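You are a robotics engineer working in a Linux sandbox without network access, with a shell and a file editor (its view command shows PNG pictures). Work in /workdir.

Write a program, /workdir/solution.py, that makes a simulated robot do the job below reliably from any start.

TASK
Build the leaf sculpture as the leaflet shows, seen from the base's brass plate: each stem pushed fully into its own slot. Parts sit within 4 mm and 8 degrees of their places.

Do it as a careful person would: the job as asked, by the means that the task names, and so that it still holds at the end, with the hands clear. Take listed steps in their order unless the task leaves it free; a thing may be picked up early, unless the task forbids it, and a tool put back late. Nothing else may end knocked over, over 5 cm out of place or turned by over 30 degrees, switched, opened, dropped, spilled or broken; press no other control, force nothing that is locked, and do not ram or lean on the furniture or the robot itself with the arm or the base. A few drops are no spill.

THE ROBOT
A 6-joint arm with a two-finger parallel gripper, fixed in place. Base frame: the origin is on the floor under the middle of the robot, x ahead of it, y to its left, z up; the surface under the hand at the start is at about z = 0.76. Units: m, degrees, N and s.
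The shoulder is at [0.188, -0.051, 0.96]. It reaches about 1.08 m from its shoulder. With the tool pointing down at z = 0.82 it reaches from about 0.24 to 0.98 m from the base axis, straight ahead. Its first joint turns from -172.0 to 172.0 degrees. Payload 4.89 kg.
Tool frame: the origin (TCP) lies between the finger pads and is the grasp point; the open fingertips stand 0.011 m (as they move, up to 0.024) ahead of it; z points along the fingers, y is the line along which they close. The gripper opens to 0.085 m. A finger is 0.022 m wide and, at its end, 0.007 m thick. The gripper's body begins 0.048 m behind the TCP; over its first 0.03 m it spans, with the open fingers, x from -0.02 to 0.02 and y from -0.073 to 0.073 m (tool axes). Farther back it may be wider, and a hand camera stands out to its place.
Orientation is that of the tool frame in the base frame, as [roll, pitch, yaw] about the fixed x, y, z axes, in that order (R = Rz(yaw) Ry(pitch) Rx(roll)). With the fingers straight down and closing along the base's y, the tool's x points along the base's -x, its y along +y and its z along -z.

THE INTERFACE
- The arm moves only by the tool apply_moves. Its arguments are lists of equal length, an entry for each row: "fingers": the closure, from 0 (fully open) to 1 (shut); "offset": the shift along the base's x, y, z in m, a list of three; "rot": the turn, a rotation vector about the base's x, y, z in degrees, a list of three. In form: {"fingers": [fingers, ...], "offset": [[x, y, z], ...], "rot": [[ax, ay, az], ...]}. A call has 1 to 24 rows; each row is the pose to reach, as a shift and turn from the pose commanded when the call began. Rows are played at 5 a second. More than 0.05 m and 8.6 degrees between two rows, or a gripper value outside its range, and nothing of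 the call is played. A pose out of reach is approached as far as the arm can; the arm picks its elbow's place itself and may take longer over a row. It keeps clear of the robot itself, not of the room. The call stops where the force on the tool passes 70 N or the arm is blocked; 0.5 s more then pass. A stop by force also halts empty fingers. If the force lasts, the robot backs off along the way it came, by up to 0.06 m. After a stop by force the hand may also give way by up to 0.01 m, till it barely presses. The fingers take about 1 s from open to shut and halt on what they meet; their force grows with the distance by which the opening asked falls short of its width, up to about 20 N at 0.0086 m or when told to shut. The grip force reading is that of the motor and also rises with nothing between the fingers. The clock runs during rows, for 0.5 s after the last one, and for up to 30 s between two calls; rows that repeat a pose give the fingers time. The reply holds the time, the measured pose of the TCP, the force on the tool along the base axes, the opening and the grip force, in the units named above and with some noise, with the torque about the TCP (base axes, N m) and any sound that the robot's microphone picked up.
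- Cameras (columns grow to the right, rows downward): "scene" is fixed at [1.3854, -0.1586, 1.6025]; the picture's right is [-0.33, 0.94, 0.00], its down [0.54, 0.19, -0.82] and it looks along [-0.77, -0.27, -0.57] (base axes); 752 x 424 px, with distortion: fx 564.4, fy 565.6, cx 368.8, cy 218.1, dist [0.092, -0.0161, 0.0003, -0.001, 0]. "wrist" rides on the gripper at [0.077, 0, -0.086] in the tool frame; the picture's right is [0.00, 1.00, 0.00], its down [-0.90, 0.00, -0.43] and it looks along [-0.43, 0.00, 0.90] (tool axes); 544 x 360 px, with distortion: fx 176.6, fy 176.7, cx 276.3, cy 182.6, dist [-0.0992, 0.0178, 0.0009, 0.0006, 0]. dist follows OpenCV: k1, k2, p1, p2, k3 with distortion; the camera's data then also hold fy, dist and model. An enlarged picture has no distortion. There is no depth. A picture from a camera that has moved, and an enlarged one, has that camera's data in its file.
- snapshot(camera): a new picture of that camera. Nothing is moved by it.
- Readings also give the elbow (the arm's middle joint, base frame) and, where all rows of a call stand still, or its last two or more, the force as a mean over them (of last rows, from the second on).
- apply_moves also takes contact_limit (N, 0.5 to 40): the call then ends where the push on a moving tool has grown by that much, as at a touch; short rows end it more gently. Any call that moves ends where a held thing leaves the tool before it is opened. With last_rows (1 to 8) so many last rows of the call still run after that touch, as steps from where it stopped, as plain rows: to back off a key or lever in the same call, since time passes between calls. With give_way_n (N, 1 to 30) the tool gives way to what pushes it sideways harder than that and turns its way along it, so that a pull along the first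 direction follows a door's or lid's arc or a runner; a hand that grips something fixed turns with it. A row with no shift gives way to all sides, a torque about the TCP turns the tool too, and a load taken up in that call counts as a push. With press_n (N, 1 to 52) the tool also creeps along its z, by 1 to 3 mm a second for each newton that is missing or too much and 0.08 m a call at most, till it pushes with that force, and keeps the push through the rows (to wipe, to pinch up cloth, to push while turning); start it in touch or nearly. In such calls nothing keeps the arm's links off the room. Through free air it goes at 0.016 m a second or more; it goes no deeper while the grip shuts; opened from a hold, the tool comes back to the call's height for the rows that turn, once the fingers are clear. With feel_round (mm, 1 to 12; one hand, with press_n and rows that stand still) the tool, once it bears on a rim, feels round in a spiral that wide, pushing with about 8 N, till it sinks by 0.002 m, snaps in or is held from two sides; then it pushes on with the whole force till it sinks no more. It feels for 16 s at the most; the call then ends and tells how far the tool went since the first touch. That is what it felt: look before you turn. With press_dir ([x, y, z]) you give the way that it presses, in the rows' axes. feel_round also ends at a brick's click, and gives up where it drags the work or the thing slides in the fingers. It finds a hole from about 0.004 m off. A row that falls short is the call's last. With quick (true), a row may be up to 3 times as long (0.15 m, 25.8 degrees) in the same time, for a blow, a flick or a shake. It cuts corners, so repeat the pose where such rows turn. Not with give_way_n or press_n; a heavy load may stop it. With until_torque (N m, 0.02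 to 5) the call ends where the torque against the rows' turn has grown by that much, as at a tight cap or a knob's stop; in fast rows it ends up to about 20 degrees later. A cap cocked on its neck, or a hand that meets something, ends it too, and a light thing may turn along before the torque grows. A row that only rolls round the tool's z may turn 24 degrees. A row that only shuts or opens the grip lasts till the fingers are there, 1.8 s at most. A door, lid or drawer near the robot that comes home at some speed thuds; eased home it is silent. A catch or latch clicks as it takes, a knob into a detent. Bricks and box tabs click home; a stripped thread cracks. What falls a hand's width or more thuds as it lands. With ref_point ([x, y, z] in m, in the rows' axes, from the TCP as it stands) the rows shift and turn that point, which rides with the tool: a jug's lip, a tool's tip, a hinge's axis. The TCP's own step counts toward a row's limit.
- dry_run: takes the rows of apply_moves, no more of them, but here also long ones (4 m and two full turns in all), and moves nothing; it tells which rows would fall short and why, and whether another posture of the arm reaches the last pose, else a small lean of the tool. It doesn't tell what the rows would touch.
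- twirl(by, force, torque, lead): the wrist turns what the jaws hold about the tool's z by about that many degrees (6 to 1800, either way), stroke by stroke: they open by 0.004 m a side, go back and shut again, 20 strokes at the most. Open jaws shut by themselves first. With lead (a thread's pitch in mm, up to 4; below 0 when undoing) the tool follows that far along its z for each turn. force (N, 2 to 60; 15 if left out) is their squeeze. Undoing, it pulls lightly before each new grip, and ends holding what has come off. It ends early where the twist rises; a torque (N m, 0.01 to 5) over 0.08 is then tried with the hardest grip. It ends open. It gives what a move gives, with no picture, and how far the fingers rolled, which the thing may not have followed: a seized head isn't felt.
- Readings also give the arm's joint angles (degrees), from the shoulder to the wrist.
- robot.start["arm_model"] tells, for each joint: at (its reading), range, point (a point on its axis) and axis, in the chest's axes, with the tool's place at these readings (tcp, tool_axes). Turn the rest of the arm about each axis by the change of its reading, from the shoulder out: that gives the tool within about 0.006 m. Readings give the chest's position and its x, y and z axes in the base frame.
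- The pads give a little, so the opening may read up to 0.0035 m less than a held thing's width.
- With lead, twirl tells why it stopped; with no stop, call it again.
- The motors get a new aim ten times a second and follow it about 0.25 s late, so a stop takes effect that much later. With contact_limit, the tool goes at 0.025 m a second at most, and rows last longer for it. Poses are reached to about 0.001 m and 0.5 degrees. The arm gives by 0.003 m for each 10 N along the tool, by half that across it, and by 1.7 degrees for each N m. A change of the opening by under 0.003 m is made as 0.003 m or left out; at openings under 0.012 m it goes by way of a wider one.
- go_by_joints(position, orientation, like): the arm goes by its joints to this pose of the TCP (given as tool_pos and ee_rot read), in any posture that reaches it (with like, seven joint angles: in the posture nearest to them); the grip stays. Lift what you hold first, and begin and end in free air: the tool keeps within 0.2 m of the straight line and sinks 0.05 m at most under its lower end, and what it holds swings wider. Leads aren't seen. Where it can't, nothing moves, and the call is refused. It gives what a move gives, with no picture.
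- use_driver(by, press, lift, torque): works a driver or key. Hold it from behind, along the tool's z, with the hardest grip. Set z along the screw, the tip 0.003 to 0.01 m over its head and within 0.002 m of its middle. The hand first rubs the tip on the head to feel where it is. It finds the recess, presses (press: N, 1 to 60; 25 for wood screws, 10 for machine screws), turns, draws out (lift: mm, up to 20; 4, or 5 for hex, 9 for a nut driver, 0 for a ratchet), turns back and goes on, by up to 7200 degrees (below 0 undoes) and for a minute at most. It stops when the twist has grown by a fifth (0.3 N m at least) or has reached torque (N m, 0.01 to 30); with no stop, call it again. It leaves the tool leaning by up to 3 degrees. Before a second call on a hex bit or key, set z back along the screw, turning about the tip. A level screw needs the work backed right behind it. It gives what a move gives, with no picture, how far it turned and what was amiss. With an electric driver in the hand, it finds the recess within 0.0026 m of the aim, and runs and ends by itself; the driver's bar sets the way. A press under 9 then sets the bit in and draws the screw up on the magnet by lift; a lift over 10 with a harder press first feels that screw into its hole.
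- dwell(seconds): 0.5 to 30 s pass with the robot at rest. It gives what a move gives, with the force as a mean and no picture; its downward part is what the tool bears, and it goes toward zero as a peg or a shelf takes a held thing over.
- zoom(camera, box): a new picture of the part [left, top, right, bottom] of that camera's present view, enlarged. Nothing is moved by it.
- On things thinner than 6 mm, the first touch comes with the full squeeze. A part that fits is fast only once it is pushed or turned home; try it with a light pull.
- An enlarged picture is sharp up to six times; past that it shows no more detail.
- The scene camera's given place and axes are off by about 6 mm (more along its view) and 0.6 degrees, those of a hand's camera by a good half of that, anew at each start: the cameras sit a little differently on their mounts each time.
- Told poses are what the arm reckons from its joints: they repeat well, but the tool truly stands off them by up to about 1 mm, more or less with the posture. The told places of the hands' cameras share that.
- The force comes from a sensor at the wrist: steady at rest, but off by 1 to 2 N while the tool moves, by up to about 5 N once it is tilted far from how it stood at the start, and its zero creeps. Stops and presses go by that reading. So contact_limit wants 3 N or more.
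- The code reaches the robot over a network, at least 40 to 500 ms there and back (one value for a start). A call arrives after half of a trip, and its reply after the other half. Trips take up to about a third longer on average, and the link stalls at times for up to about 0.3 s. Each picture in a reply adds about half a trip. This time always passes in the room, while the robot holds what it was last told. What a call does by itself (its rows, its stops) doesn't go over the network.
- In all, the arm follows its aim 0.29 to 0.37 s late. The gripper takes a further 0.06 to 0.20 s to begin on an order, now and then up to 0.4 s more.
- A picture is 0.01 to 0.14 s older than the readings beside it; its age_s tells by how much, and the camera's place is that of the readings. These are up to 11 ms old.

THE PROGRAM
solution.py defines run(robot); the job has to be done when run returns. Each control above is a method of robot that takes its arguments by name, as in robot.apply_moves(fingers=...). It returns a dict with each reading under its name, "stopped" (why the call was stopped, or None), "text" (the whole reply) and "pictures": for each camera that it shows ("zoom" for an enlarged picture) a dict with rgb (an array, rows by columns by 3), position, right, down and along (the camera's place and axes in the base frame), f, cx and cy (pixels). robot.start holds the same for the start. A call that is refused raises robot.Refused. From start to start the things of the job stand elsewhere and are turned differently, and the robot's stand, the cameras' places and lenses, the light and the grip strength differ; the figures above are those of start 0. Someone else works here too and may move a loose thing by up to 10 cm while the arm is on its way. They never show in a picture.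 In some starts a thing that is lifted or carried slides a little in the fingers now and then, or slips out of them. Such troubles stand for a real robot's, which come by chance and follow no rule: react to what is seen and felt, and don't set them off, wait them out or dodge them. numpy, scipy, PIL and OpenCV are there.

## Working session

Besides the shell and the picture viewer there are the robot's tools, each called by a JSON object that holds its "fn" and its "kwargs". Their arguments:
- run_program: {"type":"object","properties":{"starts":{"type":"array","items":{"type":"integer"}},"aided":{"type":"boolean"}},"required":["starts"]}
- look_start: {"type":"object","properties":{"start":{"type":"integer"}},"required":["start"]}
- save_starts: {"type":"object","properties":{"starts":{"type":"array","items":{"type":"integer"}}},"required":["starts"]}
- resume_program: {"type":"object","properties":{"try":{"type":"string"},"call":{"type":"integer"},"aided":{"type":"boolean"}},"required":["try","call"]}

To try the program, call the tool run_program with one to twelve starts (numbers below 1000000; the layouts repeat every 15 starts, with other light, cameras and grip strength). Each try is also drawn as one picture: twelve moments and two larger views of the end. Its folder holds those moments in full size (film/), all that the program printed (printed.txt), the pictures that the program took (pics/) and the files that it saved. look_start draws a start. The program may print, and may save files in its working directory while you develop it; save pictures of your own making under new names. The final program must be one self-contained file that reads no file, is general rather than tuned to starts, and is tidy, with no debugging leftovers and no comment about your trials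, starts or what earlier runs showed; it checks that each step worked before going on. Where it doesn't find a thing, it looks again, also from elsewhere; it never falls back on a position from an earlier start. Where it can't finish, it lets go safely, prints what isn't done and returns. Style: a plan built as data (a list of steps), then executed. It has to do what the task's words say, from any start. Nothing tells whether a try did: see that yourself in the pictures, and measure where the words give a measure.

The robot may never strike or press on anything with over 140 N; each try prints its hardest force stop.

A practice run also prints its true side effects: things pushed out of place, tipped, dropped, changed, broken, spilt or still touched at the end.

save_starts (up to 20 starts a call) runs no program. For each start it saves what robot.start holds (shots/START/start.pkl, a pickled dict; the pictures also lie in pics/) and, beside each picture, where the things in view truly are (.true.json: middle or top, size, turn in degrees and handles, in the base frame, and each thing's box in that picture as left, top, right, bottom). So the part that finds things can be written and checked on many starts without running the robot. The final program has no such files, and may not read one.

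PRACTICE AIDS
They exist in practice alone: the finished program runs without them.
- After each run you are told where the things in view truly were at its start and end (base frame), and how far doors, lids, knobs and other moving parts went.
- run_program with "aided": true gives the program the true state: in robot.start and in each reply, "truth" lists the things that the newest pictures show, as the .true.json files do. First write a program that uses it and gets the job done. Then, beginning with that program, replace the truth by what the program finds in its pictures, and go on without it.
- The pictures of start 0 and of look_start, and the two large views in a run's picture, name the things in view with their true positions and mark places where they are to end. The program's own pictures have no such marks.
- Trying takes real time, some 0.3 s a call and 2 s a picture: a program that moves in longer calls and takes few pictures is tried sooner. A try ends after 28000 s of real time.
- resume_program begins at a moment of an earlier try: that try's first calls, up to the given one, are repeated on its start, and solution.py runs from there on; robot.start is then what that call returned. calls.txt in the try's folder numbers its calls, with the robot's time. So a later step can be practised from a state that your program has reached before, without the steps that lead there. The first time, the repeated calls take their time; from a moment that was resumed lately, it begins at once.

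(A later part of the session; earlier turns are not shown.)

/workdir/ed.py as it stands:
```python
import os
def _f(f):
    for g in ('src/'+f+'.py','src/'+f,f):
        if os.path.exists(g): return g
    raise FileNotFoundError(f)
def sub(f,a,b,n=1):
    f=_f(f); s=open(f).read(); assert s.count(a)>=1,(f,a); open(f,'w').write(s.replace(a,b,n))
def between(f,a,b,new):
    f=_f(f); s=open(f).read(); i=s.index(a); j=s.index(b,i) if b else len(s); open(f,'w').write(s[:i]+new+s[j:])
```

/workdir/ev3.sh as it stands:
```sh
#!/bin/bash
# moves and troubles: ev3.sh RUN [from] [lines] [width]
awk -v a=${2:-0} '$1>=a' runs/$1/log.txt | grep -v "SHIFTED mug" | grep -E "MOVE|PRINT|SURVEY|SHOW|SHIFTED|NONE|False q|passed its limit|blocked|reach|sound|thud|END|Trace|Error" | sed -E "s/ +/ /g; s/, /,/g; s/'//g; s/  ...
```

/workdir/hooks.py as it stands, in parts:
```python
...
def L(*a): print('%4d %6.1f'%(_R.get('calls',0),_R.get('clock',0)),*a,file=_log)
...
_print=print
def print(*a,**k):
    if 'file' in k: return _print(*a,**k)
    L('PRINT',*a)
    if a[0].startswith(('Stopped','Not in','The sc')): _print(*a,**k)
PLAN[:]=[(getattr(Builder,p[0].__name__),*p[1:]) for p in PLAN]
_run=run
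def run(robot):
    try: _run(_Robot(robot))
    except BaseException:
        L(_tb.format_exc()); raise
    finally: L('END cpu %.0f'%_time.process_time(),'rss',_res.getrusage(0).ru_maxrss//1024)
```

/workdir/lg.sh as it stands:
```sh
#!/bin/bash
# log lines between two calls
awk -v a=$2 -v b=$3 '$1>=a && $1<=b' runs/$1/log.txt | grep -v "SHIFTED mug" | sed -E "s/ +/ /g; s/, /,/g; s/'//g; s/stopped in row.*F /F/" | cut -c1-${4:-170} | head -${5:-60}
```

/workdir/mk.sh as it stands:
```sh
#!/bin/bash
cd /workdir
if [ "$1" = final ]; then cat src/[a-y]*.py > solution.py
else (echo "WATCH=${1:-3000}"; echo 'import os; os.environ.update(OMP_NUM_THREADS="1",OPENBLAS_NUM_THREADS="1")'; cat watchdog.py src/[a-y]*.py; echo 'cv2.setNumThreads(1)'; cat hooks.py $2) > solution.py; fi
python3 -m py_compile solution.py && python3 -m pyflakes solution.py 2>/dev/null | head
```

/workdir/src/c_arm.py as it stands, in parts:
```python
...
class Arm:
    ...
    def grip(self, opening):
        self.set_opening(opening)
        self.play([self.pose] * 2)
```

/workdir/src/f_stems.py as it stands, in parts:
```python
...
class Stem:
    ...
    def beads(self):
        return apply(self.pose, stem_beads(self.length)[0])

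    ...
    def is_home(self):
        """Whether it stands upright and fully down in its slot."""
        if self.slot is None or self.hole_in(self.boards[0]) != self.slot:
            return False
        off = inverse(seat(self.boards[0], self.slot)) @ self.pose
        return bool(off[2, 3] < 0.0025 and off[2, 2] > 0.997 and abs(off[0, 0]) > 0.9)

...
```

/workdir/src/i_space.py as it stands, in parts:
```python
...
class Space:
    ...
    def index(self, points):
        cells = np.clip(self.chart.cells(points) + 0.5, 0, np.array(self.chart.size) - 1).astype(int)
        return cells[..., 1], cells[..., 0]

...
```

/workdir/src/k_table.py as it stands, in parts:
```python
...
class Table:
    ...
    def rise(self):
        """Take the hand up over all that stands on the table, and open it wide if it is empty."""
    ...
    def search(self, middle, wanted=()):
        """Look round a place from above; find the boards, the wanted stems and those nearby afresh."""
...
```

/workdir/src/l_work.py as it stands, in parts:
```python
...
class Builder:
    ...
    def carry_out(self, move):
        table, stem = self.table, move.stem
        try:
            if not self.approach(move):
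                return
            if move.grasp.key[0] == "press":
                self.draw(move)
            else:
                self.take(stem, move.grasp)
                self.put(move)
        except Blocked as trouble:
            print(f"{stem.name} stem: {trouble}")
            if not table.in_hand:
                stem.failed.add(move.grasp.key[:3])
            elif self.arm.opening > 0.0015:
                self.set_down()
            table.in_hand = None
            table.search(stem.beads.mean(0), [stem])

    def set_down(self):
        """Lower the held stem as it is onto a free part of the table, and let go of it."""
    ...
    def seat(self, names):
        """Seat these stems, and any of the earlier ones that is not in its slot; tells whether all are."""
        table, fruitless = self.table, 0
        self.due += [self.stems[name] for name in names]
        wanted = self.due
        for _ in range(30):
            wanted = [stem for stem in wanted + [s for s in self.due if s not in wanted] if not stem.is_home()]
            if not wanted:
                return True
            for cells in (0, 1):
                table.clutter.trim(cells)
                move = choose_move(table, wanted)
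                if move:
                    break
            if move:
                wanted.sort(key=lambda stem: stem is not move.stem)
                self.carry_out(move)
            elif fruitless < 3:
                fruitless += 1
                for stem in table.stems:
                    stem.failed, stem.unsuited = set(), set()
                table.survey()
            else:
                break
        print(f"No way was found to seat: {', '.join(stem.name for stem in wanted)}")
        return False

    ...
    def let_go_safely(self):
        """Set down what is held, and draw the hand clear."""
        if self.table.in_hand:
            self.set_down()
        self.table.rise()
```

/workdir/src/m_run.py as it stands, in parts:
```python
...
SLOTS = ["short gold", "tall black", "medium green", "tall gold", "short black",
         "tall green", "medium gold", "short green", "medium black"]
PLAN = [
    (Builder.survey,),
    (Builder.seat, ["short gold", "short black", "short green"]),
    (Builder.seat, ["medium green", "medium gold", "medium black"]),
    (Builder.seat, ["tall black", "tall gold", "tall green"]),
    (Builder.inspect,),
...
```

{"fn": "run_program", "kwargs": {"starts": [121,129,133,125], "aided": true}}

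```text
start 121: the program ran to its end; ended at 860 s after 595 calls; force stops 0; side effects: none; picture: runs/032_start121/film.png
truly, at the start (base frame, m): sculpture base middle [0.207, -0.492, 0.776], turned -27.0 degrees; short gold leaf stem middle [0.567, -0.396, 0.787], turned -175.0 degrees; short green leaf stem middle [0.679, -0.632, 0.765], turned -4.0 degrees; short black leaf stem middle [0.539, -0.599, 0.769], turned -98.0 degrees; medium gold leaf stem middle [0.837, -0.494, 0.769], turned -131.0 degrees; medium green leaf stem middle [0.737, -0.372, 0.765], turned -127.0 degrees; medium black leaf stem middle [0.835, -0.484, 0.765], turned 90.0 degrees; tall gold leaf stem middle [0.533, -0.61, 0.765], turned 36.0 degrees; tall green leaf stem middle [0.803, -0.625, 0.765], turned 71.0 degrees; tall black leaf stem middle [0.58, -0.49, 0.787], turned -129.0 degrees; leaf packing block middle [0.635, -0.482, 0.772], turned -180.0 degrees
truly, at the end (base frame, m): sculpture base middle [0.207, -0.492, 0.776], turned -27.0 degrees; short gold leaf stem middle [0.06, -0.429, 0.826], turned -28.0 degrees; short green leaf stem middle [0.319, -0.536, 0.826], turned -28.0 degrees; short black leaf stem middle [0.201, -0.502, 0.826], turned 151.0 degrees; medium gold leaf stem middle [0.273, -0.539, 0.848], turned 150.0 degrees; medium green leaf stem middle [0.13, -0.465, 0.848], turned -28.0 degrees; medium black leaf stem middle [0.344, -0.576, 0.848], turned -29.0 degrees; tall gold leaf stem middle [0.177, -0.462, 0.871], turned -28.0 degrees; tall green leaf stem middle [0.248, -0.499, 0.871], turned -29.0 degrees; tall black leaf stem middle [0.106, -0.426, 0.871], turned 153.0 degrees; sculpture leaflet middle [0.278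, -0.739, 0.893], turned -178.0 degrees; teaspoon middle [-0.09, -0.69, 0.767], turned 80.0 degrees
truly, parts that move: remote power key slides from 0 (shut) to 2 (open) mm: -0 at the start, -0 to -0 on the way, -0 at the end; remote louder key slides from 0 (shut) to 2 (open) mm: -0 at the start, -0 to -0 on the way, -0 at the end; remote channel key slides from 0 (shut) to 2 (open) mm: -0 at the start, -0 to -0 on the way, -0 at the end; remote quieter key slides from 0 (shut) to 2 (open) mm: -0 at the start, -0 to -0 on the way, -0 at the end; remote mute key slides from 0 (shut) to 2 (open) mm: -0 at the start, -0 to -0 on the way, -0 at the end; spray trigger turns from 0 (shut) to 20 (open) degrees: -0 at the start, -0 to -0 on the way, -0 at the end; left table drawer slides from 0 (shut) to 330 (open) mm: 0 at the start, 0 to 0 on the way, 0 at the end; right table drawer slides from 0 (shut) to 330 (open) mm: 0 at the start, 0 to 0 on the way, 0 at the end
The sculpture is built.

start 129: the program ran to its end; ended at 1028 s after 730 calls; force stops 0; side effects: none; picture: runs/032_start129/film.png
truly, at the start (base frame, m): sculpture base middle [0.172, -0.524, 0.776], turned -163.0 degrees; short gold leaf stem middle [0.664, -0.692, 0.771], turned -163.0 degrees; short green leaf stem middle [0.764, -0.461, 0.765], turned 24.0 degrees; short black leaf stem middle [0.808, -0.512, 0.775], turned 108.0 degrees; medium gold leaf stem middle [0.554, -0.41, 0.765], turned 92.0 degrees; medium green leaf stem middle [0.562, -0.57, 0.787], turned 54.0 degrees; medium black leaf stem middle [0.7, -0.532, 0.84], turned 180.0 degrees; tall gold leaf stem middle [0.746, -0.653, 0.765], turned 105.0 degrees; tall green leaf stem middle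 [0.853, -0.59, 0.765], turned -103.0 degrees; tall black leaf stem middle [0.527, -0.634, 0.765], turned -169.0 degrees
truly, at the end (base frame, m): sculpture base middle [0.172, -0.524, 0.776], turned -163.0 degrees; short gold leaf stem middle [0.321, -0.464, 0.826], turned -162.0 degrees; short green leaf stem middle [0.061, -0.571, 0.826], turned 16.0 degrees; short black leaf stem middle [0.168, -0.512, 0.826], turned -164.0 degrees; medium gold leaf stem middle [0.092, -0.536, 0.848], turned 18.0 degrees; medium green leaf stem middle [0.244, -0.488, 0.848], turned 17.0 degrees; medium black leaf stem middle [0.015, -0.56, 0.848], turned 17.0 degrees; tall gold leaf stem middle [0.213, -0.523, 0.871], turned 16.0 degrees; tall green leaf stem middle [0.137, -0.547, 0.871], turned -165.0 degrees; tall black leaf stem middle [0.29, -0.499, 0.871], turned 16.0 degrees; sculpture leaflet middle [0.25, -0.765, 0.893], turned 177.0 degrees; teaspoon middle [-0.09, -0.74, 0.767], turned 80.0 degrees; mug middle [-0.21, -0.75, 0.807], turned 150.0 degrees; right table drawer middle [-0.05, -0.56, 0.65], slid to 0.0 (shut 0.0, open 0.33)
truly, parts that move: remote power key slides from 0 (shut) to 2 (open) mm: -0 at the start, -0 to -0 on the way, -0 at the end; remote louder key slides from 0 (shut) to 2 (open) mm: -0 at the start, -0 to -0 on the way, -0 at the end; remote channel key slides from 0 (shut) to 2 (open) mm: -0 at the start, -0 to -0 on the way, -0 at the end; remote quieter key slides from 0 (shut) to 2 (open) mm: -0 at the start, -0 to -0 on the way, -0 at the end; remote mute key slides from 0 (shut) to 2 (open) mm: -0 at the start, -0 to -0 on the way, -0 at the end; spray trigger turns from 0 (shut) to 20 (open) degrees: -0 at the start, -0 to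 -0 on the way, -0 at the end; left table drawer slides from 0 (shut) to 330 (open) mm: 0 at the start, 0 to 0 on the way, 0 at the end; right table drawer slides from 0 (shut) to 330 (open) mm: 0 at the start, 0 to 0 on the way, 0 at the end
The sculpture is built.

start 133: the program ran to its end; ended at 258 s after 195 calls; force stops 0; side effects: none; picture: runs/032_start133/film.png
truly, at the start (base frame, m): sculpture base middle [0.183, -0.474, 0.776], turned 147.0 degrees; short gold leaf stem middle [0.729, -0.415, 0.765], turned 56.0 degrees; short green leaf stem middle [0.609, -0.361, 0.765], turned -94.0 degrees; short black leaf stem middle [0.52, -0.417, 0.818], turned -180.0 degrees; medium gold leaf stem middle [0.589, -0.611, 0.778], turned 47.0 degrees; medium green leaf stem middle [0.697, -0.574, 0.765], turned 151.0 degrees; medium black leaf stem middle [0.765, -0.394, 0.765], turned -146.0 degrees; tall gold leaf stem middle [0.778, -0.538, 0.774], turned -37.0 degrees; tall green leaf stem middle [0.763, -0.671, 0.768], turned 46.0 degrees; tall black leaf stem middle [0.566, -0.405, 0.787], turned -130.0 degrees; sculpture leaflet middle [0.196, -0.743, 0.893], turned -180.0 degrees
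truly, at the end (base frame, m): sculpture base middle [0.183, -0.474, 0.776], turned 147.0 degrees; short gold leaf stem middle [0.324, -0.552, 0.826], turned -34.0 degrees; short green leaf stem middle [0.375, -0.495, 0.765], turned -121.0 degrees; short black leaf stem middle [0.19, -0.464, 0.826], turned 145.0 degrees; medium gold leaf stem middle [0.589, -0.611, 0.778], turned 47.0 degrees; medium green leaf stem middle [0.697, -0.574, 0.765], turned 151.0 degrees; medium black leaf stem middle [0.765, -0.394, 0.765], turned -146.0 degrees; tall gold leaf stem middle [0.778, -0.538, 0.774], turned -37.0 degrees; tall green leaf stem middle [0.763, -0.671, 0.768], turned 46.0 degrees; tall black leaf stem middle [0.566, -0.405, 0.787], turned -130.0 degrees; sculpture leaflet middle [0.196, -0.743, 0.893], turned -180.0 degrees; leaf packing block middle [0.585, -0.482, 0.772], turned -180.0 degrees; remote power key middle [0.57, -0.651, 0.784], slid to -0.0 (shut 0.0, open 0.002)
truly, parts that move: remote power key slides from 0 (shut) to 2 (open) mm: -0 at the start, -0 to -0 on the way, -0 at the end; remote louder key slides from 0 (shut) to 2 (open) mm: -0 at the start, -0 to -0 on the way, -0 at the end; remote channel key slides from 0 (shut) to 2 (open) mm: -0 at the start, -0 to -0 on the way, -0 at the end; remote mute key slides from 0 (shut) to 2 (open) mm: -0 at the start, -0 to -0 on the way, -0 at the end; remote quieter key slides from 0 (shut) to 2 (open) mm: -0 at the start, -0 to -0 on the way, -0 at the end; spray trigger turns from 0 (shut) to 20 (open) degrees: -0 at the start, -0 to -0 on the way, -0 at the end; left table drawer slides from 0 (shut) to 330 (open) mm: 0 at the start, 0 to 0 on the way, 0 at the end; right table drawer slides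 from 0 (shut) to 330 (open) mm: 0 at the start, 0 to 0 on the way, 0 at the end
Stopped: stopped in row 4: the held thing left the tool; the commanded pose is now the measured one
Not in their slots: the tall black, medium green, tall gold, tall green, medium gold, short green, medium black stems.

start 125: the program ran to its end; ended at 980 s after 582 calls; force stops 0; side effects: none; picture: runs/032_start125/film.png
truly, at the start (base frame, m): sculpture base middle [0.165, -0.538, 0.776], turned -19.0 degrees; short gold leaf stem middle [0.578, -0.433, 0.794], turned 151.0 degrees; short green leaf stem middle [0.671, -0.693, 0.765], turned -12.0 degrees; short black leaf stem middle [0.72, -0.685, 0.765], turned 32.0 degrees; medium gold leaf stem middle [0.686, -0.407, 0.765], turned -91.0 degrees; medium green leaf stem middle [0.58, -0.649, 0.784], turned 138.0 degrees; medium black leaf stem middle [0.65, -0.532, 0.84], turned -180.0 degrees; tall gold leaf stem middle [0.789, -0.559, 0.765], turned 50.0 degrees; tall green leaf stem middle [0.541, -0.534, 0.787], turned 86.0 degrees; tall black leaf stem middle [0.585, -0.597, 0.863], turned -180.0 degrees; sculpture leaflet middle [0.234, -0.813, 0.893], turned 178.0 degrees; teaspoon middle [-0.14, -0.74, 0.767], turned 80.0 degrees
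truly, at the end (base frame, m): sculpture base middle [0.165, -0.538, 0.776], turned -19.0 degrees; short gold leaf stem middle [0.01, -0.497, 0.826], turned -20.0 degrees; short green leaf stem middle [0.282, -0.566, 0.826], turned -20.0 degrees; short black leaf stem middle [0.161, -0.55, 0.826], turned -21.0 degrees; medium gold leaf stem middle [0.237, -0.576, 0.848], turned 159.0 degrees; medium green leaf stem middle [0.086, -0.524, 0.848], turned 159.0 degrees; medium black leaf stem middle [0.313, -0.602, 0.848], turned 159.0 degrees; tall gold leaf stem middle [0.131, -0.514, 0.871], turned -21.0 degrees; tall green leaf stem middle [0.207, -0.54, 0.871], turned -20.0 degrees; tall black leaf stem middle [0.056, -0.488, 0.871], turned -21.0 degrees; sculpture leaflet middle [0.234, -0.813, 0.893], turned 178.0 degrees; teaspoon middle [-0.14, -0.74, 0.767], turned 80.0 degrees
truly, parts that move: remote power key slides from 0 (shut) to 2 (open) mm: -0 at the start, -0 to -0 on the way, -0 at the end; remote louder key slides from 0 (shut) to 2 (open) mm: -0 at the start, -0 to -0 on the way, -0 at the end; remote channel key slides from 0 (shut) to 2 (open) mm: -0 at the start, -0 to -0 on the way, -0 at the end; remote mute key slides from 0 (shut) to 2 (open) mm: -0 at the start, -0 to -0 on the way, -0 at the end; remote quieter key slides from 0 (shut) to 2 (open) mm: -0 at the start, -0 to -0 on the way, -0 at the end; spray trigger turns from 0 (shut) to 20 (open) degrees: -0 at the start, -0 to -0 on the way, -0 at the end; left table drawer slides from 0 (shut) to 330 (open) mm: 0 at the start, 0 to 0 on the way, 0 at the end; right table drawer slides from 0 (shut) to 330 (open) mm: 0 at the start, 0 to 0 on the way, 0 at the end
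The sculpture is built.
```

```bash
cd /workdir; ./lg.sh 032_start133 150 200 170 50 | grep -vE "^ *[0-9]+ +[0-9.]+ +(short|medium|tall)"; tail -8 runs/032_start133/calls.txt | cut -c1-200; sed -n 118,225p src/c_arm.py; sed -n 1,40p src/a_basics.py
```

```text
 150 187.7 grip 0.0 -> 0.006 34.5
 153 189.7 fit short black held True q0.93/0.93 n2 views [0.66,0.83] foot [-0.3,-0.2,0.1] rot [0.1,0.1,-0.3] err[-0.3,-0.0,0.4] tilt 0/0
 158 196.4 reg 0.96 moved [0.0,-0.1] views [[-0.1,0.2,-0.6],[0.1,-0.1,-0.1]] err[0.3,-0.3] yaw 146.8/147.0
 158 196.4 fit short black held True q0.90/0.90 n2 views [0.67,0.61] foot [-0.2,-0.0,-0.2] rot [0.5,-0.0,-1.2] err[-0.8,-0.0,0.6] tilt 1/1
 162 199.0 reg 0.93 moved [-0.1,0.1] views [[-0.0,0.0,-0.4],[0.0,-0.1,-0.0]] err[0.2,-0.2] yaw 146.8/147.0
 162 199.0 fit short black held True q0.91/0.91 n2 views [0.67,0.64] foot [-0.1,-0.1,-0.1] rot [0.5,-0.1,-1.9] err[-0.1,0.1,0.7] tilt 0/1
 164 203.8 stop F[-1.7,2.0,1.2] w 0.006
 164 203.8 feel True short of far [-0.1,-0.3,2.1] low z 50.1 F [-1.7,2.0,1.2]
 169 206.4 reg 0.92 moved [0.0,-0.2] views [[-0.1,0.3,-0.4],[0.1,-0.2,-0.0]] err[0.2,-0.4] yaw 146.8/147.0
 169 206.4 fit short black held True q0.91/0.91 n2 views [0.67,0.65] foot [-0.3,0.0,0.1] rot [0.2,-0.0,-2.7] err[-0.1,-0.6,0.1] tilt 0/1
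 171 211.3 feel False short of far [-0.1,0.2,-0.3] low z 47.6 F [-1.4,1.6,-0.2]
 172 214.2 stop F[-1.8,1.1,1.4] w 0.006
 172 214.2 feel True short of far [-0.3,-0.3,6.6] low z 35.4 F [-1.8,1.1,1.4]
 174 214.2 reg 0.84 moved [0.1,0.1] views [[-0.0,0.1,-0.5],[0.0,-0.2,0.1]] err[0.3,-0.3] yaw 146.8/147.0
 174 214.2 fit short black held True q0.82/0.82 n2 views [0.0,0.65] foot [-0.1,0.0,0.4] rot [0.1,-0.1,-1.6] err[-0.3,-0.7,0.4] tilt 0/0
 175 216.7 grip 0.018 -> 0.018 0.1
 178 218.6 fit short black rest True q0.95/0.95 n1 views [0.88,0.83] foot [-0.3,0.7,0.5] rot [0.6,0.0,-0.1] err[-0.2,0.0,0.0] tilt 1/0
 178 218.6 MOVE short green (flange,0,2,0,1) G m 0.0022 -> lay [0.335,-0.471,0.768] cpu 1.5
 182 228.8 fit short green rest True q0.62/0.62 n1 views [0.62,0.6] foot [-0.2,-0.5,-0.1] rot [-0.1,0.2,-3.9] err[-0.1,0.4,0.2] tilt 93/93
 184 234.7 stop F[0.0,0.5,2.1] w 0.0148
 184 234.7 feel True short of far [-0.0,0.7,2.6] low z 8.5 F [0.0,0.5,2.1]
 186 237.9 grip 0.0 -> 0.004 31.9
 189 239.8 fit short green held True q0.86/0.86 n2 views [0.8,0.78] foot [-0.1,-0.1,0.1] rot [-0.1,-0.0,5.3] err[0.9,0.5,0.8] tilt 93/93
 191 249.1 lower [0.353,-0.478,0.795]
 192 251.9 stop F[0.3,1.6,6.8] w 0.0
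 192 251.9 feel True short of far [0.1,0.3,5.1] low z 12.2 F [0.3,1.6,6.8]
 192 251.9 PRINT short green stem: the stem slipped out of the fingers
 192 251.9 SEARCH [0.385,-0.5,0.789]
 193 253.4 stop F[-0.5,0.5,-0.3] w 0.0
 193 253.4 PRINT Stopped: stopped in row 4: the held thing left the tool; the commanded pose is now the measured one
 195 258.2 PRINT Not in their slots: the tall black,medium green,tall gold,tall green,medium gold,short green,medium black stems.
 195 258.2 END cpu 27 rss 582
188 240.0 s zoom
189 240.3 s zoom
190 243.9 s apply_moves
191 249.1 s apply_moves
192 251.9 s apply_moves
193 253.4 s apply_moves
194 256.9 s apply_moves
195 258.2 s apply_moves
    def __init__(self, robot):
        self.robot, self.reading = robot, robot.start
        self.kinematics = Kinematics(robot.start)
        self.closure = 0.0

    @property
    def pose(self):
        rotation = Rotation.from_euler("xyz", self.reading["ee_rot"], degrees=True)
        return pose(self.reading["tool_pos"], rotation.as_matrix())

    @property
    def opening(self):
        return self.reading["grip_width"]

    def parts(self):
        """Convex solids round the hand and the links, as they stand."""
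        fingers = [part * [1, side, 1] for part in finger_parts(max(self.opening, 0)) for side in (1, -1)]
        places = self.kinematics.chain(self.kinematics.solve(self.pose))[0]
        ball = 0.072 * unit(np.delete(box(*[(-1, 0, 1)] * 3), 13, axis=0))
        links = [np.vstack([a + ball, b + ball]) for a, b in zip(places, places[1:])]
        return [apply(self.pose, part) for part in fingers + body_parts()], links

    def set_opening(self, opening):
        """Choose the opening that the next rows will ask for."""
        self.closure = float(np.clip(1 - opening / self.FULL_OPENING, 0, 1))

    def rows_between(self, a, b, pace=1.0):
        """Poses from a to b: in a straight line, turning as the joints would."""
        qa, qb = self.kinematics.solve(a), self.kinematics.solve(b)
        whole = turn_between(a, b)
        by_joints = qa is not None and qb is not None and max(np.linalg.norm(whole), abs(qa[5] - qb[5])) > 25
        shift = b[:3, 3] - a[:3, 3]
        angle = max(np.linalg.norm(whole), abs(qa[5] - qb[5] - qa[0] + qb[0]) if by_joints else 0)
        count = int(max(np.linalg.norm(shift) / self.ROW_SHIFT, angle / self.ROW_TURN) / pace) + 1
        for _ in range(6):
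            rows = []
            for t in np.arange(1, count) / count:
                if by_joints:
                    rotation = self.kinematics.chain(qa + (qb - qa) * t)[1][:3, :3]
                else:
                    rotation = Rotation.from_rotvec(whole * t, degrees=True).as_matrix() @ a[:3, :3]
                rows.append(pose(a[:3, 3] + shift * t, rotation))
            rows.append(b)
            widest = max(np.linalg.norm(turn_between(p, q)) for p, q in zip([a] + rows, rows))
            if widest <= self.ROW_TURN * pace:
                return rows
            count += 1 + int(count * min(widest / (self.ROW_TURN * pace) - 1, 0.5))
        raise Blocked("no smooth way between two poses")

    def rows_by_joints(self, a, b, pace):
        """Poses from a to b as the joints would go, keeping off the mast."""
        kinematics, rows = self.kinematics, [a]
        fine = [kinematics.off_mast(kinematics.chain(q)[1], 0.3)
                for q in np.linspace(kinematics.solve(a), kinematics.solve(b), 250)[1:-1]] + [b]
        for row, following in zip(fine, fine[1:]):
            if not is_near(rows[-1], following, pace * self.ROW_SHIFT, pace * self.ROW_TURN):
                rows.append(row)
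        return rows[1:] + [b]

    def ways(self, a, b):
        """The ways from a to b that keep within reach, the straighter first, each as poses half a row apart."""
        def within_reach(rows):
            return all(self.kinematics.joints(row) is not None for row in rows[1:-1])

        yield from filter(within_reach, [self.rows_between(a, b, 0.5)])
        arc = self.rows_by_joints(a, b, 0.5)
        places = np.array([row[:3, 3] for row in [a] + arc])
        walked = np.linalg.norm(np.diff(places, axis=0), axis=1).cumsum() + 1e-9
        inwards = places[0] + np.outer(walked / walked[-1], places[-1] - places[0]) - places[1:]
        yield from filter(within_reach, ([shifted(row, share * way) for row, way in zip(arc, inwards)]
                                         for share in (0.75, 0.4, 0)))

    def play(self, rows, **options):
        """Go through these poses; tells why the arm stopped short, or None."""
        origin = self.pose
        for first in range(0, len(rows), self.ROWS):
            part = rows[first:first + self.ROWS]
            self.reading = self.robot.apply_moves(
                fingers=[self.closure] * len(part),
                offset=[(row[:3, 3] - origin[:3, 3]).tolist() for row in part],
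                rot=[turn_between(origin, row).tolist() for row in part], **options)
            if self.reading["stopped"]:
                return self.reading["stopped"]
            origin = part[-1]
            if "out of reach" in self.reading["text"] and not is_near(self.pose, origin, 0.002, 1.0):
                self.kinematics.barred.append(self.kinematics.solve(self.pose))
                raise Blocked("the arm can't reach there")
        return None

    def follow(self, rows, **options):
        """Go through free air along these poses and come to rest."""
        stop = self.play(rows + rows[-1:], **options)
        if stop:
            raise Surprised(stop)

    def go(self, goal, pace=0.25):
        self.follow(self.rows_between(self.pose, goal, pace))

    def feel(self, near, far, limit):
        """Go to one pose and creep on to the other, but stop at a touch; tells whether there was one."""
        rows = self.rows_between(self.pose, near, 0.15) + self.rows_between(near, far, 0.025)
        return self.play(rows + rows[-1:], contact_limit=limit) is not None

    def grip(self, opening):
        self.set_opening(opening)
        self.play([self.pose] * 2)


import copy
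import itertools
from contextlib import suppress
from dataclasses import dataclass, replace
from functools import cached_property, lru_cache

import cv2
import numpy as np
from scipy import ndimage
from scipy.optimize import least_squares
from scipy.spatial import ConvexHull, cKDTree
from scipy.spatial.transform import Rotation

# ---------------------------------------------------------------------------
# Geometry. A pose is a 4 x 4 matrix; lengths are in m and angles in degrees.
# ---------------------------------------------------------------------------

EX, EY, UP = np.eye(3)


def unit(v):
    v = np.asarray(v, float)
    return v / np.linalg.norm(v, axis=-1, keepdims=True)


def heading(angle):
    return np.array([np.cos(np.radians(angle)), np.sin(np.radians(angle)), 0.0])


def bearing(v):
    return np.degrees(np.arctan2(v[1], v[0]))


def turn(axis, angle):
    return Rotation.from_rotvec(unit(axis) * angle, degrees=True).as_matrix()


def axes(z, x):
    """The rotation with this z axis whose x axis is nearest to x."""
    z = unit(z)
```

```bash
cd /workdir; cat watchdog.py; cat > e2.py <<'EOF'
from ed import *
sub('l_work','''            elif self.arm.opening > 0.0015:
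                self.set_down()
            table.in_hand = None
            table.search(stem.beads.mean(0), [stem])
''','''            self.empty_hand()
            table.search(stem.beads.mean(0), [stem])

    def empty_hand(self):
        """Set down what is held; if it has left the fingers, only open them."""
        if self.table.in_hand and self.arm.opening > 0.0015:
            self.set_down()
        elif self.table.in_hand:
            self.table.in_hand = None
            self.arm.grip(self.opening)
''')
sub('l_work','''        if self.table.in_hand:
            self.set_down()
        self.table.rise()
''','''        self.empty_hand()
        self.table.rise()
''')
sub('l_work','''        self.due += [self.stems[name] for name in names]
''','''        self.due += [self.stems[name] for name in names if self.stems[name] not in self.due]
''')
s=open('src/m_run.py').read()
s=s[:s.index('def run(robot):')].rstrip()+'''

# What is done before a step that was cut short is tried again, and at the end whatever came of the plan
REMEDY = [(Builder.let_go_safely,), (Builder.survey,)]
ENDING = [(Builder.let_go_safely,)]
RETRIES = 3


def perform(builder, steps):
    """Carry out these steps; tells whether nothing cut them short."""
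    try:
        for step, *arguments in steps:
            step(builder, *arguments)
    except Exception as trouble:
        print(f"Cut short: {trouble}")
        return False
    return True


def run(robot):
    builder = Builder(robot)
    for slot, name in enumerate(SLOTS):
        builder.stems[name].slot = slot
    for step in PLAN:
        if not any(perform(builder, before + [step]) for before in [[]] + RETRIES * [REMEDY]):
            break
    if not any(perform(builder, ENDING) for _ in range(RETRIES)):
        print("The hand could not be drawn clear.")
    undone = [name for name in SLOTS if not builder.stems[name].is_home()]
    print(f"Not in their slots: the {', '.join(undone)} stems." if undone else "The sculpture is built.")
'''
open('src/m_run.py','w').write(s)
h=open('hooks.py').read()
h=h.replace("    if a[0].startswith(('Stopped','Not in','The sc')): _print(*a,**k)","    if a[0].startswith('Cut short'): L(_tb.format_exc())\n    if a[0].startswith(('Cut short','Not in','The sc','The hand')): _print(*a,**k)")
open('hooks.py','w').write(h)
EOF
python3 e2.py; ./mk.sh 6000; cat src/m_run.py | head -20
```

```text
import threading as _th, os as _os
def _bark():
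    print('WATCHDOG',flush=True); _os._exit(3)
_t=_th.Timer(WATCH,_bark); _t.daemon=True; _t.start()
# ---------------------------------------------------------------------------
# The plan
# ---------------------------------------------------------------------------

# The leaflet's design, from left to right as seen from the brass plate
SLOTS = ["short gold", "tall black", "medium green", "tall gold", "short black",
         "tall green", "medium gold", "short green", "medium black"]

PLAN = [
    (Builder.survey,),
    (Builder.seat, ["short gold", "short black", "short green"]),
    (Builder.seat, ["medium green", "medium gold", "medium black"]),
    (Builder.seat, ["tall black", "tall gold", "tall green"]),
    (Builder.inspect,),
]

# What is done before a step that was cut short is tried again, and at the end whatever came of the plan
REMEDY = [(Builder.let_go_safely,), (Builder.survey,)]
ENDING = [(Builder.let_go_safely,)]
RETRIES = 3
```

```bash
cd /workdir; for s in 121 129 125; do echo == $s; ./ev3.sh 032_start$s 0 200 110 | grep -v -E "MOVE|SHIFTED lid" | head -24; grep -c MOVE runs/032_start$s/log.txt; done
```

```text
== 121
 0 0.0 SURVEY
 324 409.4 SHIFTED medium black leaf stem [2.0,3.0,0.0] yaw 90.0 90.0 since 323
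 595 859.6 PRINT The sculpture is built.
 595 859.6 END
18
== 129
 0 0.0 SURVEY
 419 569.0 PRINT tall black stem: it turns in the fingers
 452 626.2 PRINT tall black stem: it turns in the fingers
 568 804.6 SHIFTED tall black leaf stem [-40.0,68.0,0.0] yaw -169.0 -169.0 since 567
 683 964.3 PRINT tall gold stem: held so,it leaves no room for the hand
 730 1027.8 PRINT The sculpture is built.
 730 1027.8 END
22
== 125
 0 0.0 SURVEY
 185 266.8 SHIFTED short black leaf stem [25.0,62.0,0.0] yaw 32.0 7.0 since 184
 189 270.0 fit short black rest False q0.12/0.12 n1 views [0.12,0.09] err[15.0,4.7,0.4] tilt 93/93
 330 537.6 PRINT medium gold stem: held so,it leaves no room for the hand
 582 980.2 PRINT The sculpture is built.
 582 980.2 END
16
```

{"fn": "run_program", "kwargs": {"starts": [133,120,122,126], "aided": true}}

```text
start 133: the program ran to its end; ended at 1386 s after 764 calls; force stops 0; side effects: none; picture: runs/033_start133/film.png
truly, at the start (base frame, m): sculpture base middle [0.183, -0.474, 0.776], turned 147.0 degrees; short gold leaf stem middle [0.729, -0.415, 0.765], turned 56.0 degrees; short green leaf stem middle [0.609, -0.361, 0.765], turned -94.0 degrees; short black leaf stem middle [0.52, -0.417, 0.818], turned -180.0 degrees; medium gold leaf stem middle [0.589, -0.611, 0.778], turned 47.0 degrees; medium green leaf stem middle [0.697, -0.574, 0.765], turned 151.0 degrees; medium black leaf stem middle [0.765, -0.394, 0.765], turned -146.0 degrees; tall gold leaf stem middle [0.778, -0.538, 0.774], turned -37.0 degrees; tall green leaf stem middle [0.763, -0.671, 0.768], turned 46.0 degrees; tall black leaf stem middle [0.566, -0.405, 0.787], turned -130.0 degrees; sculpture leaflet middle [0.196, -0.743, 0.893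], turned -180.0 degrees
truly, at the end (base frame, m): sculpture base middle [0.183, -0.474, 0.776], turned 147.0 degrees; short gold leaf stem middle [0.323, -0.552, 0.826], turned -33.0 degrees; short green leaf stem middle [0.076, -0.419, 0.826], turned 147.0 degrees; short black leaf stem middle [0.19, -0.464, 0.826], turned -35.0 degrees; medium gold leaf stem middle [0.123, -0.42, 0.848], turned -35.0 degrees; medium green leaf stem middle [0.257, -0.508, 0.848], turned -34.0 degrees; medium black leaf stem middle [0.056, -0.377, 0.848], turned 145.0 degrees; tall gold leaf stem middle [0.21, -0.506, 0.871], turned 146.0 degrees; tall green leaf stem middle [0.143, -0.463, 0.871], turned 147.0 degrees; tall black leaf stem middle [0.277, -0.55, 0.871], turned 145.0 degrees; sculpture leaflet middle [0.196, -0.743, 0.893], turned -180.0 degrees; teaspoon middle [-0.14, -0.69, 0.767], turned 80.0 degrees
truly, parts that move: remote power key slides from 0 (shut) to 2 (open) mm: -0 at the start, -0 to -0 on the way, -0 at the end; remote louder key slides from 0 (shut) to 2 (open) mm: -0 at the start, -0 to -0 on the way, -0 at the end; remote channel key slides from 0 (shut) to 2 (open) mm: -0 at the start, -0 to -0 on the way, -0 at the end; remote mute key slides from 0 (shut) to 2 (open) mm: -0 at the start, -0 to -0 on the way, -0 at the end; remote quieter key slides from 0 (shut) to 2 (open) mm: -0 at the start, -0 to -0 on the way, -0 at the end; spray trigger turns from 0 (shut) to 20 (open) degrees: -0 at the start, -0 to -0 on the way, -0 at the end; left table drawer slides from 0 (shut) to 330 (open) mm: 0 at the start, 0 to 0 on the way, 0 at the end; right table drawer slides from 0 (shut) to 330 (open) mm: 0 at the start, 0 to 0 on the way, 0 at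 the end
The sculpture is built.

start 120: the program ran to its end; ended at 1275 s after 686 calls; force stops 0; side effects: none; picture: runs/033_start120/film.png
truly, at the start (base frame, m): sculpture base middle [0.026, -0.546, 0.776], turned 14.0 degrees; short gold leaf stem middle [0.693, -0.625, 0.765], turned 80.0 degrees; short green leaf stem middle [0.44, -0.404, 0.765], turned 90.0 degrees; short black leaf stem middle [0.611, -0.663, 0.765], turned -95.0 degrees; medium gold leaf stem middle [0.719, -0.506, 0.765], turned -135.0 degrees; medium green leaf stem middle [0.369, -0.531, 0.765], turned 136.0 degrees; medium black leaf stem middle [0.658, -0.42, 0.765], turned -113.0 degrees; tall gold leaf stem middle [0.56, -0.757, 0.774], turned 90.0 degrees; tall green leaf stem middle [0.438, -0.695, 0.765], turned 20.0 degrees; tall black leaf stem middle [0.678, -0.625, 0.774], turned 107.0 degrees; sculpture leaflet middle [0.198, -0.78, 0.893], turned 171.0 degrees
truly, at the end (base frame, m): sculpture base middle [0.026, -0.546, 0.776], turned 14.0 degrees; short gold leaf stem middle [-0.127, -0.595, 0.826], turned -167.0 degrees; short green leaf stem middle [0.14, -0.506, 0.826], turned 12.0 degrees; short black leaf stem middle [0.029, -0.558, 0.826], turned -168.0 degrees; medium gold leaf stem middle [0.107, -0.539, 0.848], turned 13.0 degrees; medium green leaf stem middle [-0.049, -0.577, 0.848], turned 13.0 degrees; medium black leaf stem middle [0.184, -0.52, 0.848], turned -168.0 degrees; tall gold leaf stem middle [-0.016, -0.544, 0.871], turned 13.0 degrees; tall green leaf stem middle [0.062, -0.525, 0.871], turned -167.0 degrees; tall black leaf stem middle [-0.093, -0.563, 0.871], turned 12.0 degrees; sculpture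 leaflet middle [0.198, -0.78, 0.893], turned 171.0 degrees; teaspoon middle [-0.19, -0.74, 0.767], turned 80.0 degrees
truly, parts that move: remote power key slides from 0 (shut) to 2 (open) mm: -0 at the start, -0 to -0 on the way, -0 at the end; remote louder key slides from 0 (shut) to 2 (open) mm: -0 at the start, -0 to -0 on the way, -0 at the end; remote channel key slides from 0 (shut) to 2 (open) mm: -0 at the start, -0 to -0 on the way, -0 at the end; remote quieter key slides from 0 (shut) to 2 (open) mm: -0 at the start, -0 to -0 on the way, -0 at the end; remote mute key slides from 0 (shut) to 2 (open) mm: -0 at the start, -0 to -0 on the way, -0 at the end; spray trigger turns from 0 (shut) to 20 (open) degrees: -0 at the start, -0 to -0 on the way, -0 at the end; left table drawer slides from 0 (shut) to 330 (open) mm: 0 at the start, 0 to 0 on the way, 0 at the end; right table drawer slides from 0 (shut) to 330 (open) mm: 0 at the start, 0 to 0 on the way, 0 at the end
The sculpture is built.

start 122: the program ran to its end; ended at 1151 s after 759 calls; force stops 0; side effects: none; picture: runs/033_start122/film.png
truly, at the start (base frame, m): sculpture base middle [0.125, -0.552, 0.776], turned -165.0 degrees; short gold leaf stem middle [0.718, -0.559, 0.766], turned 12.0 degrees; short green leaf stem middle [0.699, -0.435, 0.765], turned -127.0 degrees; short black leaf stem middle [0.65, -0.593, 0.771], turned 103.0 degrees; medium gold leaf stem middle [0.735, -0.486, 0.765], turned -86.0 degrees; medium green leaf stem middle [0.469, -0.367, 0.765], turned -96.0 degrees; medium black leaf stem middle [0.663, -0.419, 0.773], turned -15.0 degrees; tall gold leaf stem middle [0.635, -0.6, 0.765], turned 106.0 degrees; tall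 green leaf stem middle [0.6, -0.547, 0.863], turned 180.0 degrees; tall black leaf stem middle [0.35, -0.473, 0.783], turned 137.0 degrees; sculpture leaflet middle [0.229, -0.758, 0.893], turned 177.0 degrees
truly, at the end (base frame, m): sculpture base middle [0.125, -0.552, 0.776], turned -165.0 degrees; short gold leaf stem middle [0.276, -0.498, 0.826], turned 15.0 degrees; short green leaf stem middle [0.013, -0.596, 0.826], turned -166.0 degrees; short black leaf stem middle [0.122, -0.541, 0.826], turned 13.0 degrees; medium gold leaf stem middle [0.045, -0.562, 0.848], turned -166.0 degrees; medium green leaf stem middle [0.199, -0.519, 0.848], turned 14.0 degrees; medium black leaf stem middle [-0.032, -0.583, 0.848], turned 13.0 degrees; tall gold leaf stem middle [0.167, -0.553, 0.871], turned 14.0 degrees; tall green leaf stem middle [0.09, -0.575, 0.871], turned 14.0 degrees; tall black leaf stem middle [0.244, -0.532, 0.871], turned -166.0 degrees; sculpture leaflet middle [0.229, -0.758, 0.893], turned 177.0 degrees; teaspoon middle [-0.19, -0.69, 0.767], turned 80.0 degrees; milk jug middle [-0.18, -0.89, 0.81], turned -180.0 degrees; mug middle [-0.31, -0.7, 0.807], turned 150.0 degrees
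truly, parts that move: remote power key slides from 0 (shut) to 2 (open) mm: -0 at the start, -0 to -0 on the way, -0 at the end; remote louder key slides from 0 (shut) to 2 (open) mm: -0 at the start, -0 to -0 on the way, -0 at the end; remote channel key slides from 0 (shut) to 2 (open) mm: -0 at the start, -0 to -0 on the way, -0 at the end; remote quieter key slides from 0 (shut) to 2 (open) mm: -0 at the start, -0 to -0 on the way, -0 at the end; remote mute key slides from 0 (shut) to 2 (open) mm: -0 at the start, -0 to -0 on the way, -0 at the end; spray trigger turns from 0 (shut) to 20 (open) degrees: -0 at the start, -0 to -0 on the way, -0 at the end; left table drawer slides from 0 (shut) to 330 (open) mm: 0 at the start, 0 to 0 on the way, 0 at the end; right table drawer slides from 0 (shut) to 330 (open) mm: 0 at the start, 0 to 0 on the way, 0 at the end
The sculpture is built.

start 126: the program ran to its end; ended at 1207 s after 740 calls; force stops 0; side effects: none; picture: runs/033_start126/film.png
truly, at the start (base frame, m): sculpture base middle [0.291, -0.55, 0.776], turned -11.0 degrees; short gold leaf stem middle [0.802, -0.469, 0.765], turned 92.0 degrees; short green leaf stem middle [0.695, -0.358, 0.765], turned 111.0 degrees; short black leaf stem middle [0.55, -0.355, 0.765], turned 102.0 degrees; medium gold leaf stem middle [0.643, -0.395, 0.787], turned -147.0 degrees; medium green leaf stem middle [0.577, -0.678, 0.765], turned -172.0 degrees; medium black leaf stem middle [0.779, -0.651, 0.774], turned 138.0 degrees; tall gold leaf stem middle [0.59, -0.513, 0.787], turned 69.0 degrees; tall green leaf stem middle [0.463, -0.628, 0.765], turned 91.0 degrees; tall black leaf stem middle [0.586, -0.458, 0.787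], turned -114.0 degrees; sculpture leaflet middle [0.343, -0.765, 0.893], turned -179.0 degrees
truly, at the end (base frame, m): sculpture base middle [0.291, -0.55, 0.776], turned -11.0 degrees; short gold leaf stem middle [0.132, -0.532, 0.826], turned -13.0 degrees; short green leaf stem middle [0.411, -0.561, 0.826], turned -13.0 degrees; short black leaf stem middle [0.289, -0.562, 0.826], turned -12.0 degrees; medium gold leaf stem middle [0.368, -0.577, 0.848], turned -11.0 degrees; medium green leaf stem middle [0.211, -0.547, 0.848], turned 168.0 degrees; medium black leaf stem middle [0.446, -0.592, 0.848], turned -12.0 degrees; tall gold leaf stem middle [0.254, -0.531, 0.871], turned -13.0 degrees; tall green leaf stem middle [0.333, -0.545, 0.871], turned 168.0 degrees; tall black leaf stem middle [0.176, -0.516, 0.871], turned 168.0 degrees; sculpture leaflet middle [0.343, -0.765, 0.893], turned -179.0 degrees; teaspoon middle [-0.09, -0.69, 0.767], turned 80.0 degrees; tumbler middle [0.07, -0.92, 0.806], turned 180.0 degrees
truly, parts that move: remote power key slides from 0 (shut) to 2 (open) mm: -0 at the start, -0 to -0 on the way, -0 at the end; remote louder key slides from 0 (shut) to 2 (open) mm: -0 at the start, -0 to -0 on the way, -0 at the end; remote channel key slides from 0 (shut) to 2 (open) mm: -0 at the start, -0 to -0 on the way, -0 at the end; remote quieter key slides from 0 (shut) to 2 (open) mm: -0 at the start, -0 to -0 on the way, -0 at the end; remote mute key slides from 0 (shut) to 2 (open) mm: -0 at the start, -0 to -0 on the way, -0 at the end; spray trigger turns from 0 (shut) to 20 (open) degrees: -0 at the start, -0 to -0 on the way, -0 at the end; left table drawer slides from 0 (shut) to 330 (open) mm: 0 at the start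, 0 to 0 on the way, 0 at the end; right table drawer slides from 0 (shut) to 330 (open) mm: 0 at the start, 0 to 0 on the way, 0 at the end
The sculpture is built.
```

```bash
cd /workdir; for s in 133 120 122 126; do echo == $s; ./ev3.sh 033_start$s 0 200 110 | grep -v -E "MOVE|SHIFTED lid" | head -24; grep -c MOVE runs/033_start$s/log.txt; done
```

```text
== 133
 0 0.0 SURVEY
 184 253.3 PRINT short green stem: the fingers did not close on the stem
 231 343.8 heard: thud
 231 343.8 PRINT short green stem: the stem slipped out of the fingers
 345 580.3 PRINT medium black stem: held so,it leaves no room for the hand
 521 898.6 PRINT tall black stem: held so,it leaves no room for the hand
 530 916.8 PRINT tall black stem: held so,it leaves no room for the hand
 591 1034.3 fit tall gold rest False q0.34/0.34 n1 views [0.28,0.35] err[0.4,0.0,0.3] tilt 86/86
 611 1085.9 fit tall gold rest False q0.31/0.31 n1 views [0.3,0.3] err[0.4,0.1,0.0] tilt 86/86
 619 1102.9 PRINT tall gold stem: the stem slipped out of the fingers
 764 1385.5 PRINT The sculpture is built.
 764 1385.5 END
23
== 120
 0 0.0 SURVEY
 190 280.7 SHOW
 218 332.3 SHIFTED short gold leaf stem [-6.0,-2.0,0.0] yaw 80.0 80.0 since 217
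 218 332.3 SHIFTED tall black leaf stem [0.0,0.0,0.0] yaw 107.0 138.0 since 217
 294 491.3 PRINT medium green stem: the held thing left the tool
 436 764.7 fit medium black held False q0.60/0.68 n2 views [0.46,0.0] err[-0.3,-0.5,-0.1] tilt 0/0
 526 952.0 SHIFTED tall black leaf stem [0.0,0.0,0.0] yaw 180.0 165.0 since 525
 637 1190.7 SHIFTED tall gold leaf stem [0.0,-1.0,0.0] yaw -179.0 150.0 since 636
 686 1274.5 PRINT The sculpture is built.
 686 1274.5 END
20
== 122
 0 0.0 SURVEY
 360 522.9 SHOW
 589 893.4 SHOW
 759 1150.5 PRINT The sculpture is built.
 759 1150.5 END
21
== 126
 0 0.0 SURVEY
 251 334.5 PRINT medium green stem: it turns in the fingers
 329 480.8 PRINT medium gold stem: held so,it leaves no room for the hand
 371 548.1 SHOW
 435 648.7 SHIFTED medium black leaf stem [1.0,1.0,1.0] yaw 138.0 60.0 since 434
 453 679.6 SHIFTED medium black leaf stem [0.0,0.0,0.0] yaw -180.0 -173.0 since 452
 492 744.0 heard: thud
 492 744.0 PRINT tall gold stem: the stem slipped out of the fingers
 561 858.7 PRINT tall black stem: the stem slipped out of the fingers
 629 987.1 heard: thud
 629 987.1 PRINT tall green stem: the stem slipped out of the fingers
 660 1054.2 PRINT tall green stem: held so,it leaves no room for the hand
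 666 1077.5 PRINT tall green stem: the stem slipped out of the fingers
 740 1207.0 PRINT The sculpture is built.
 740 1207.0 END
21
```

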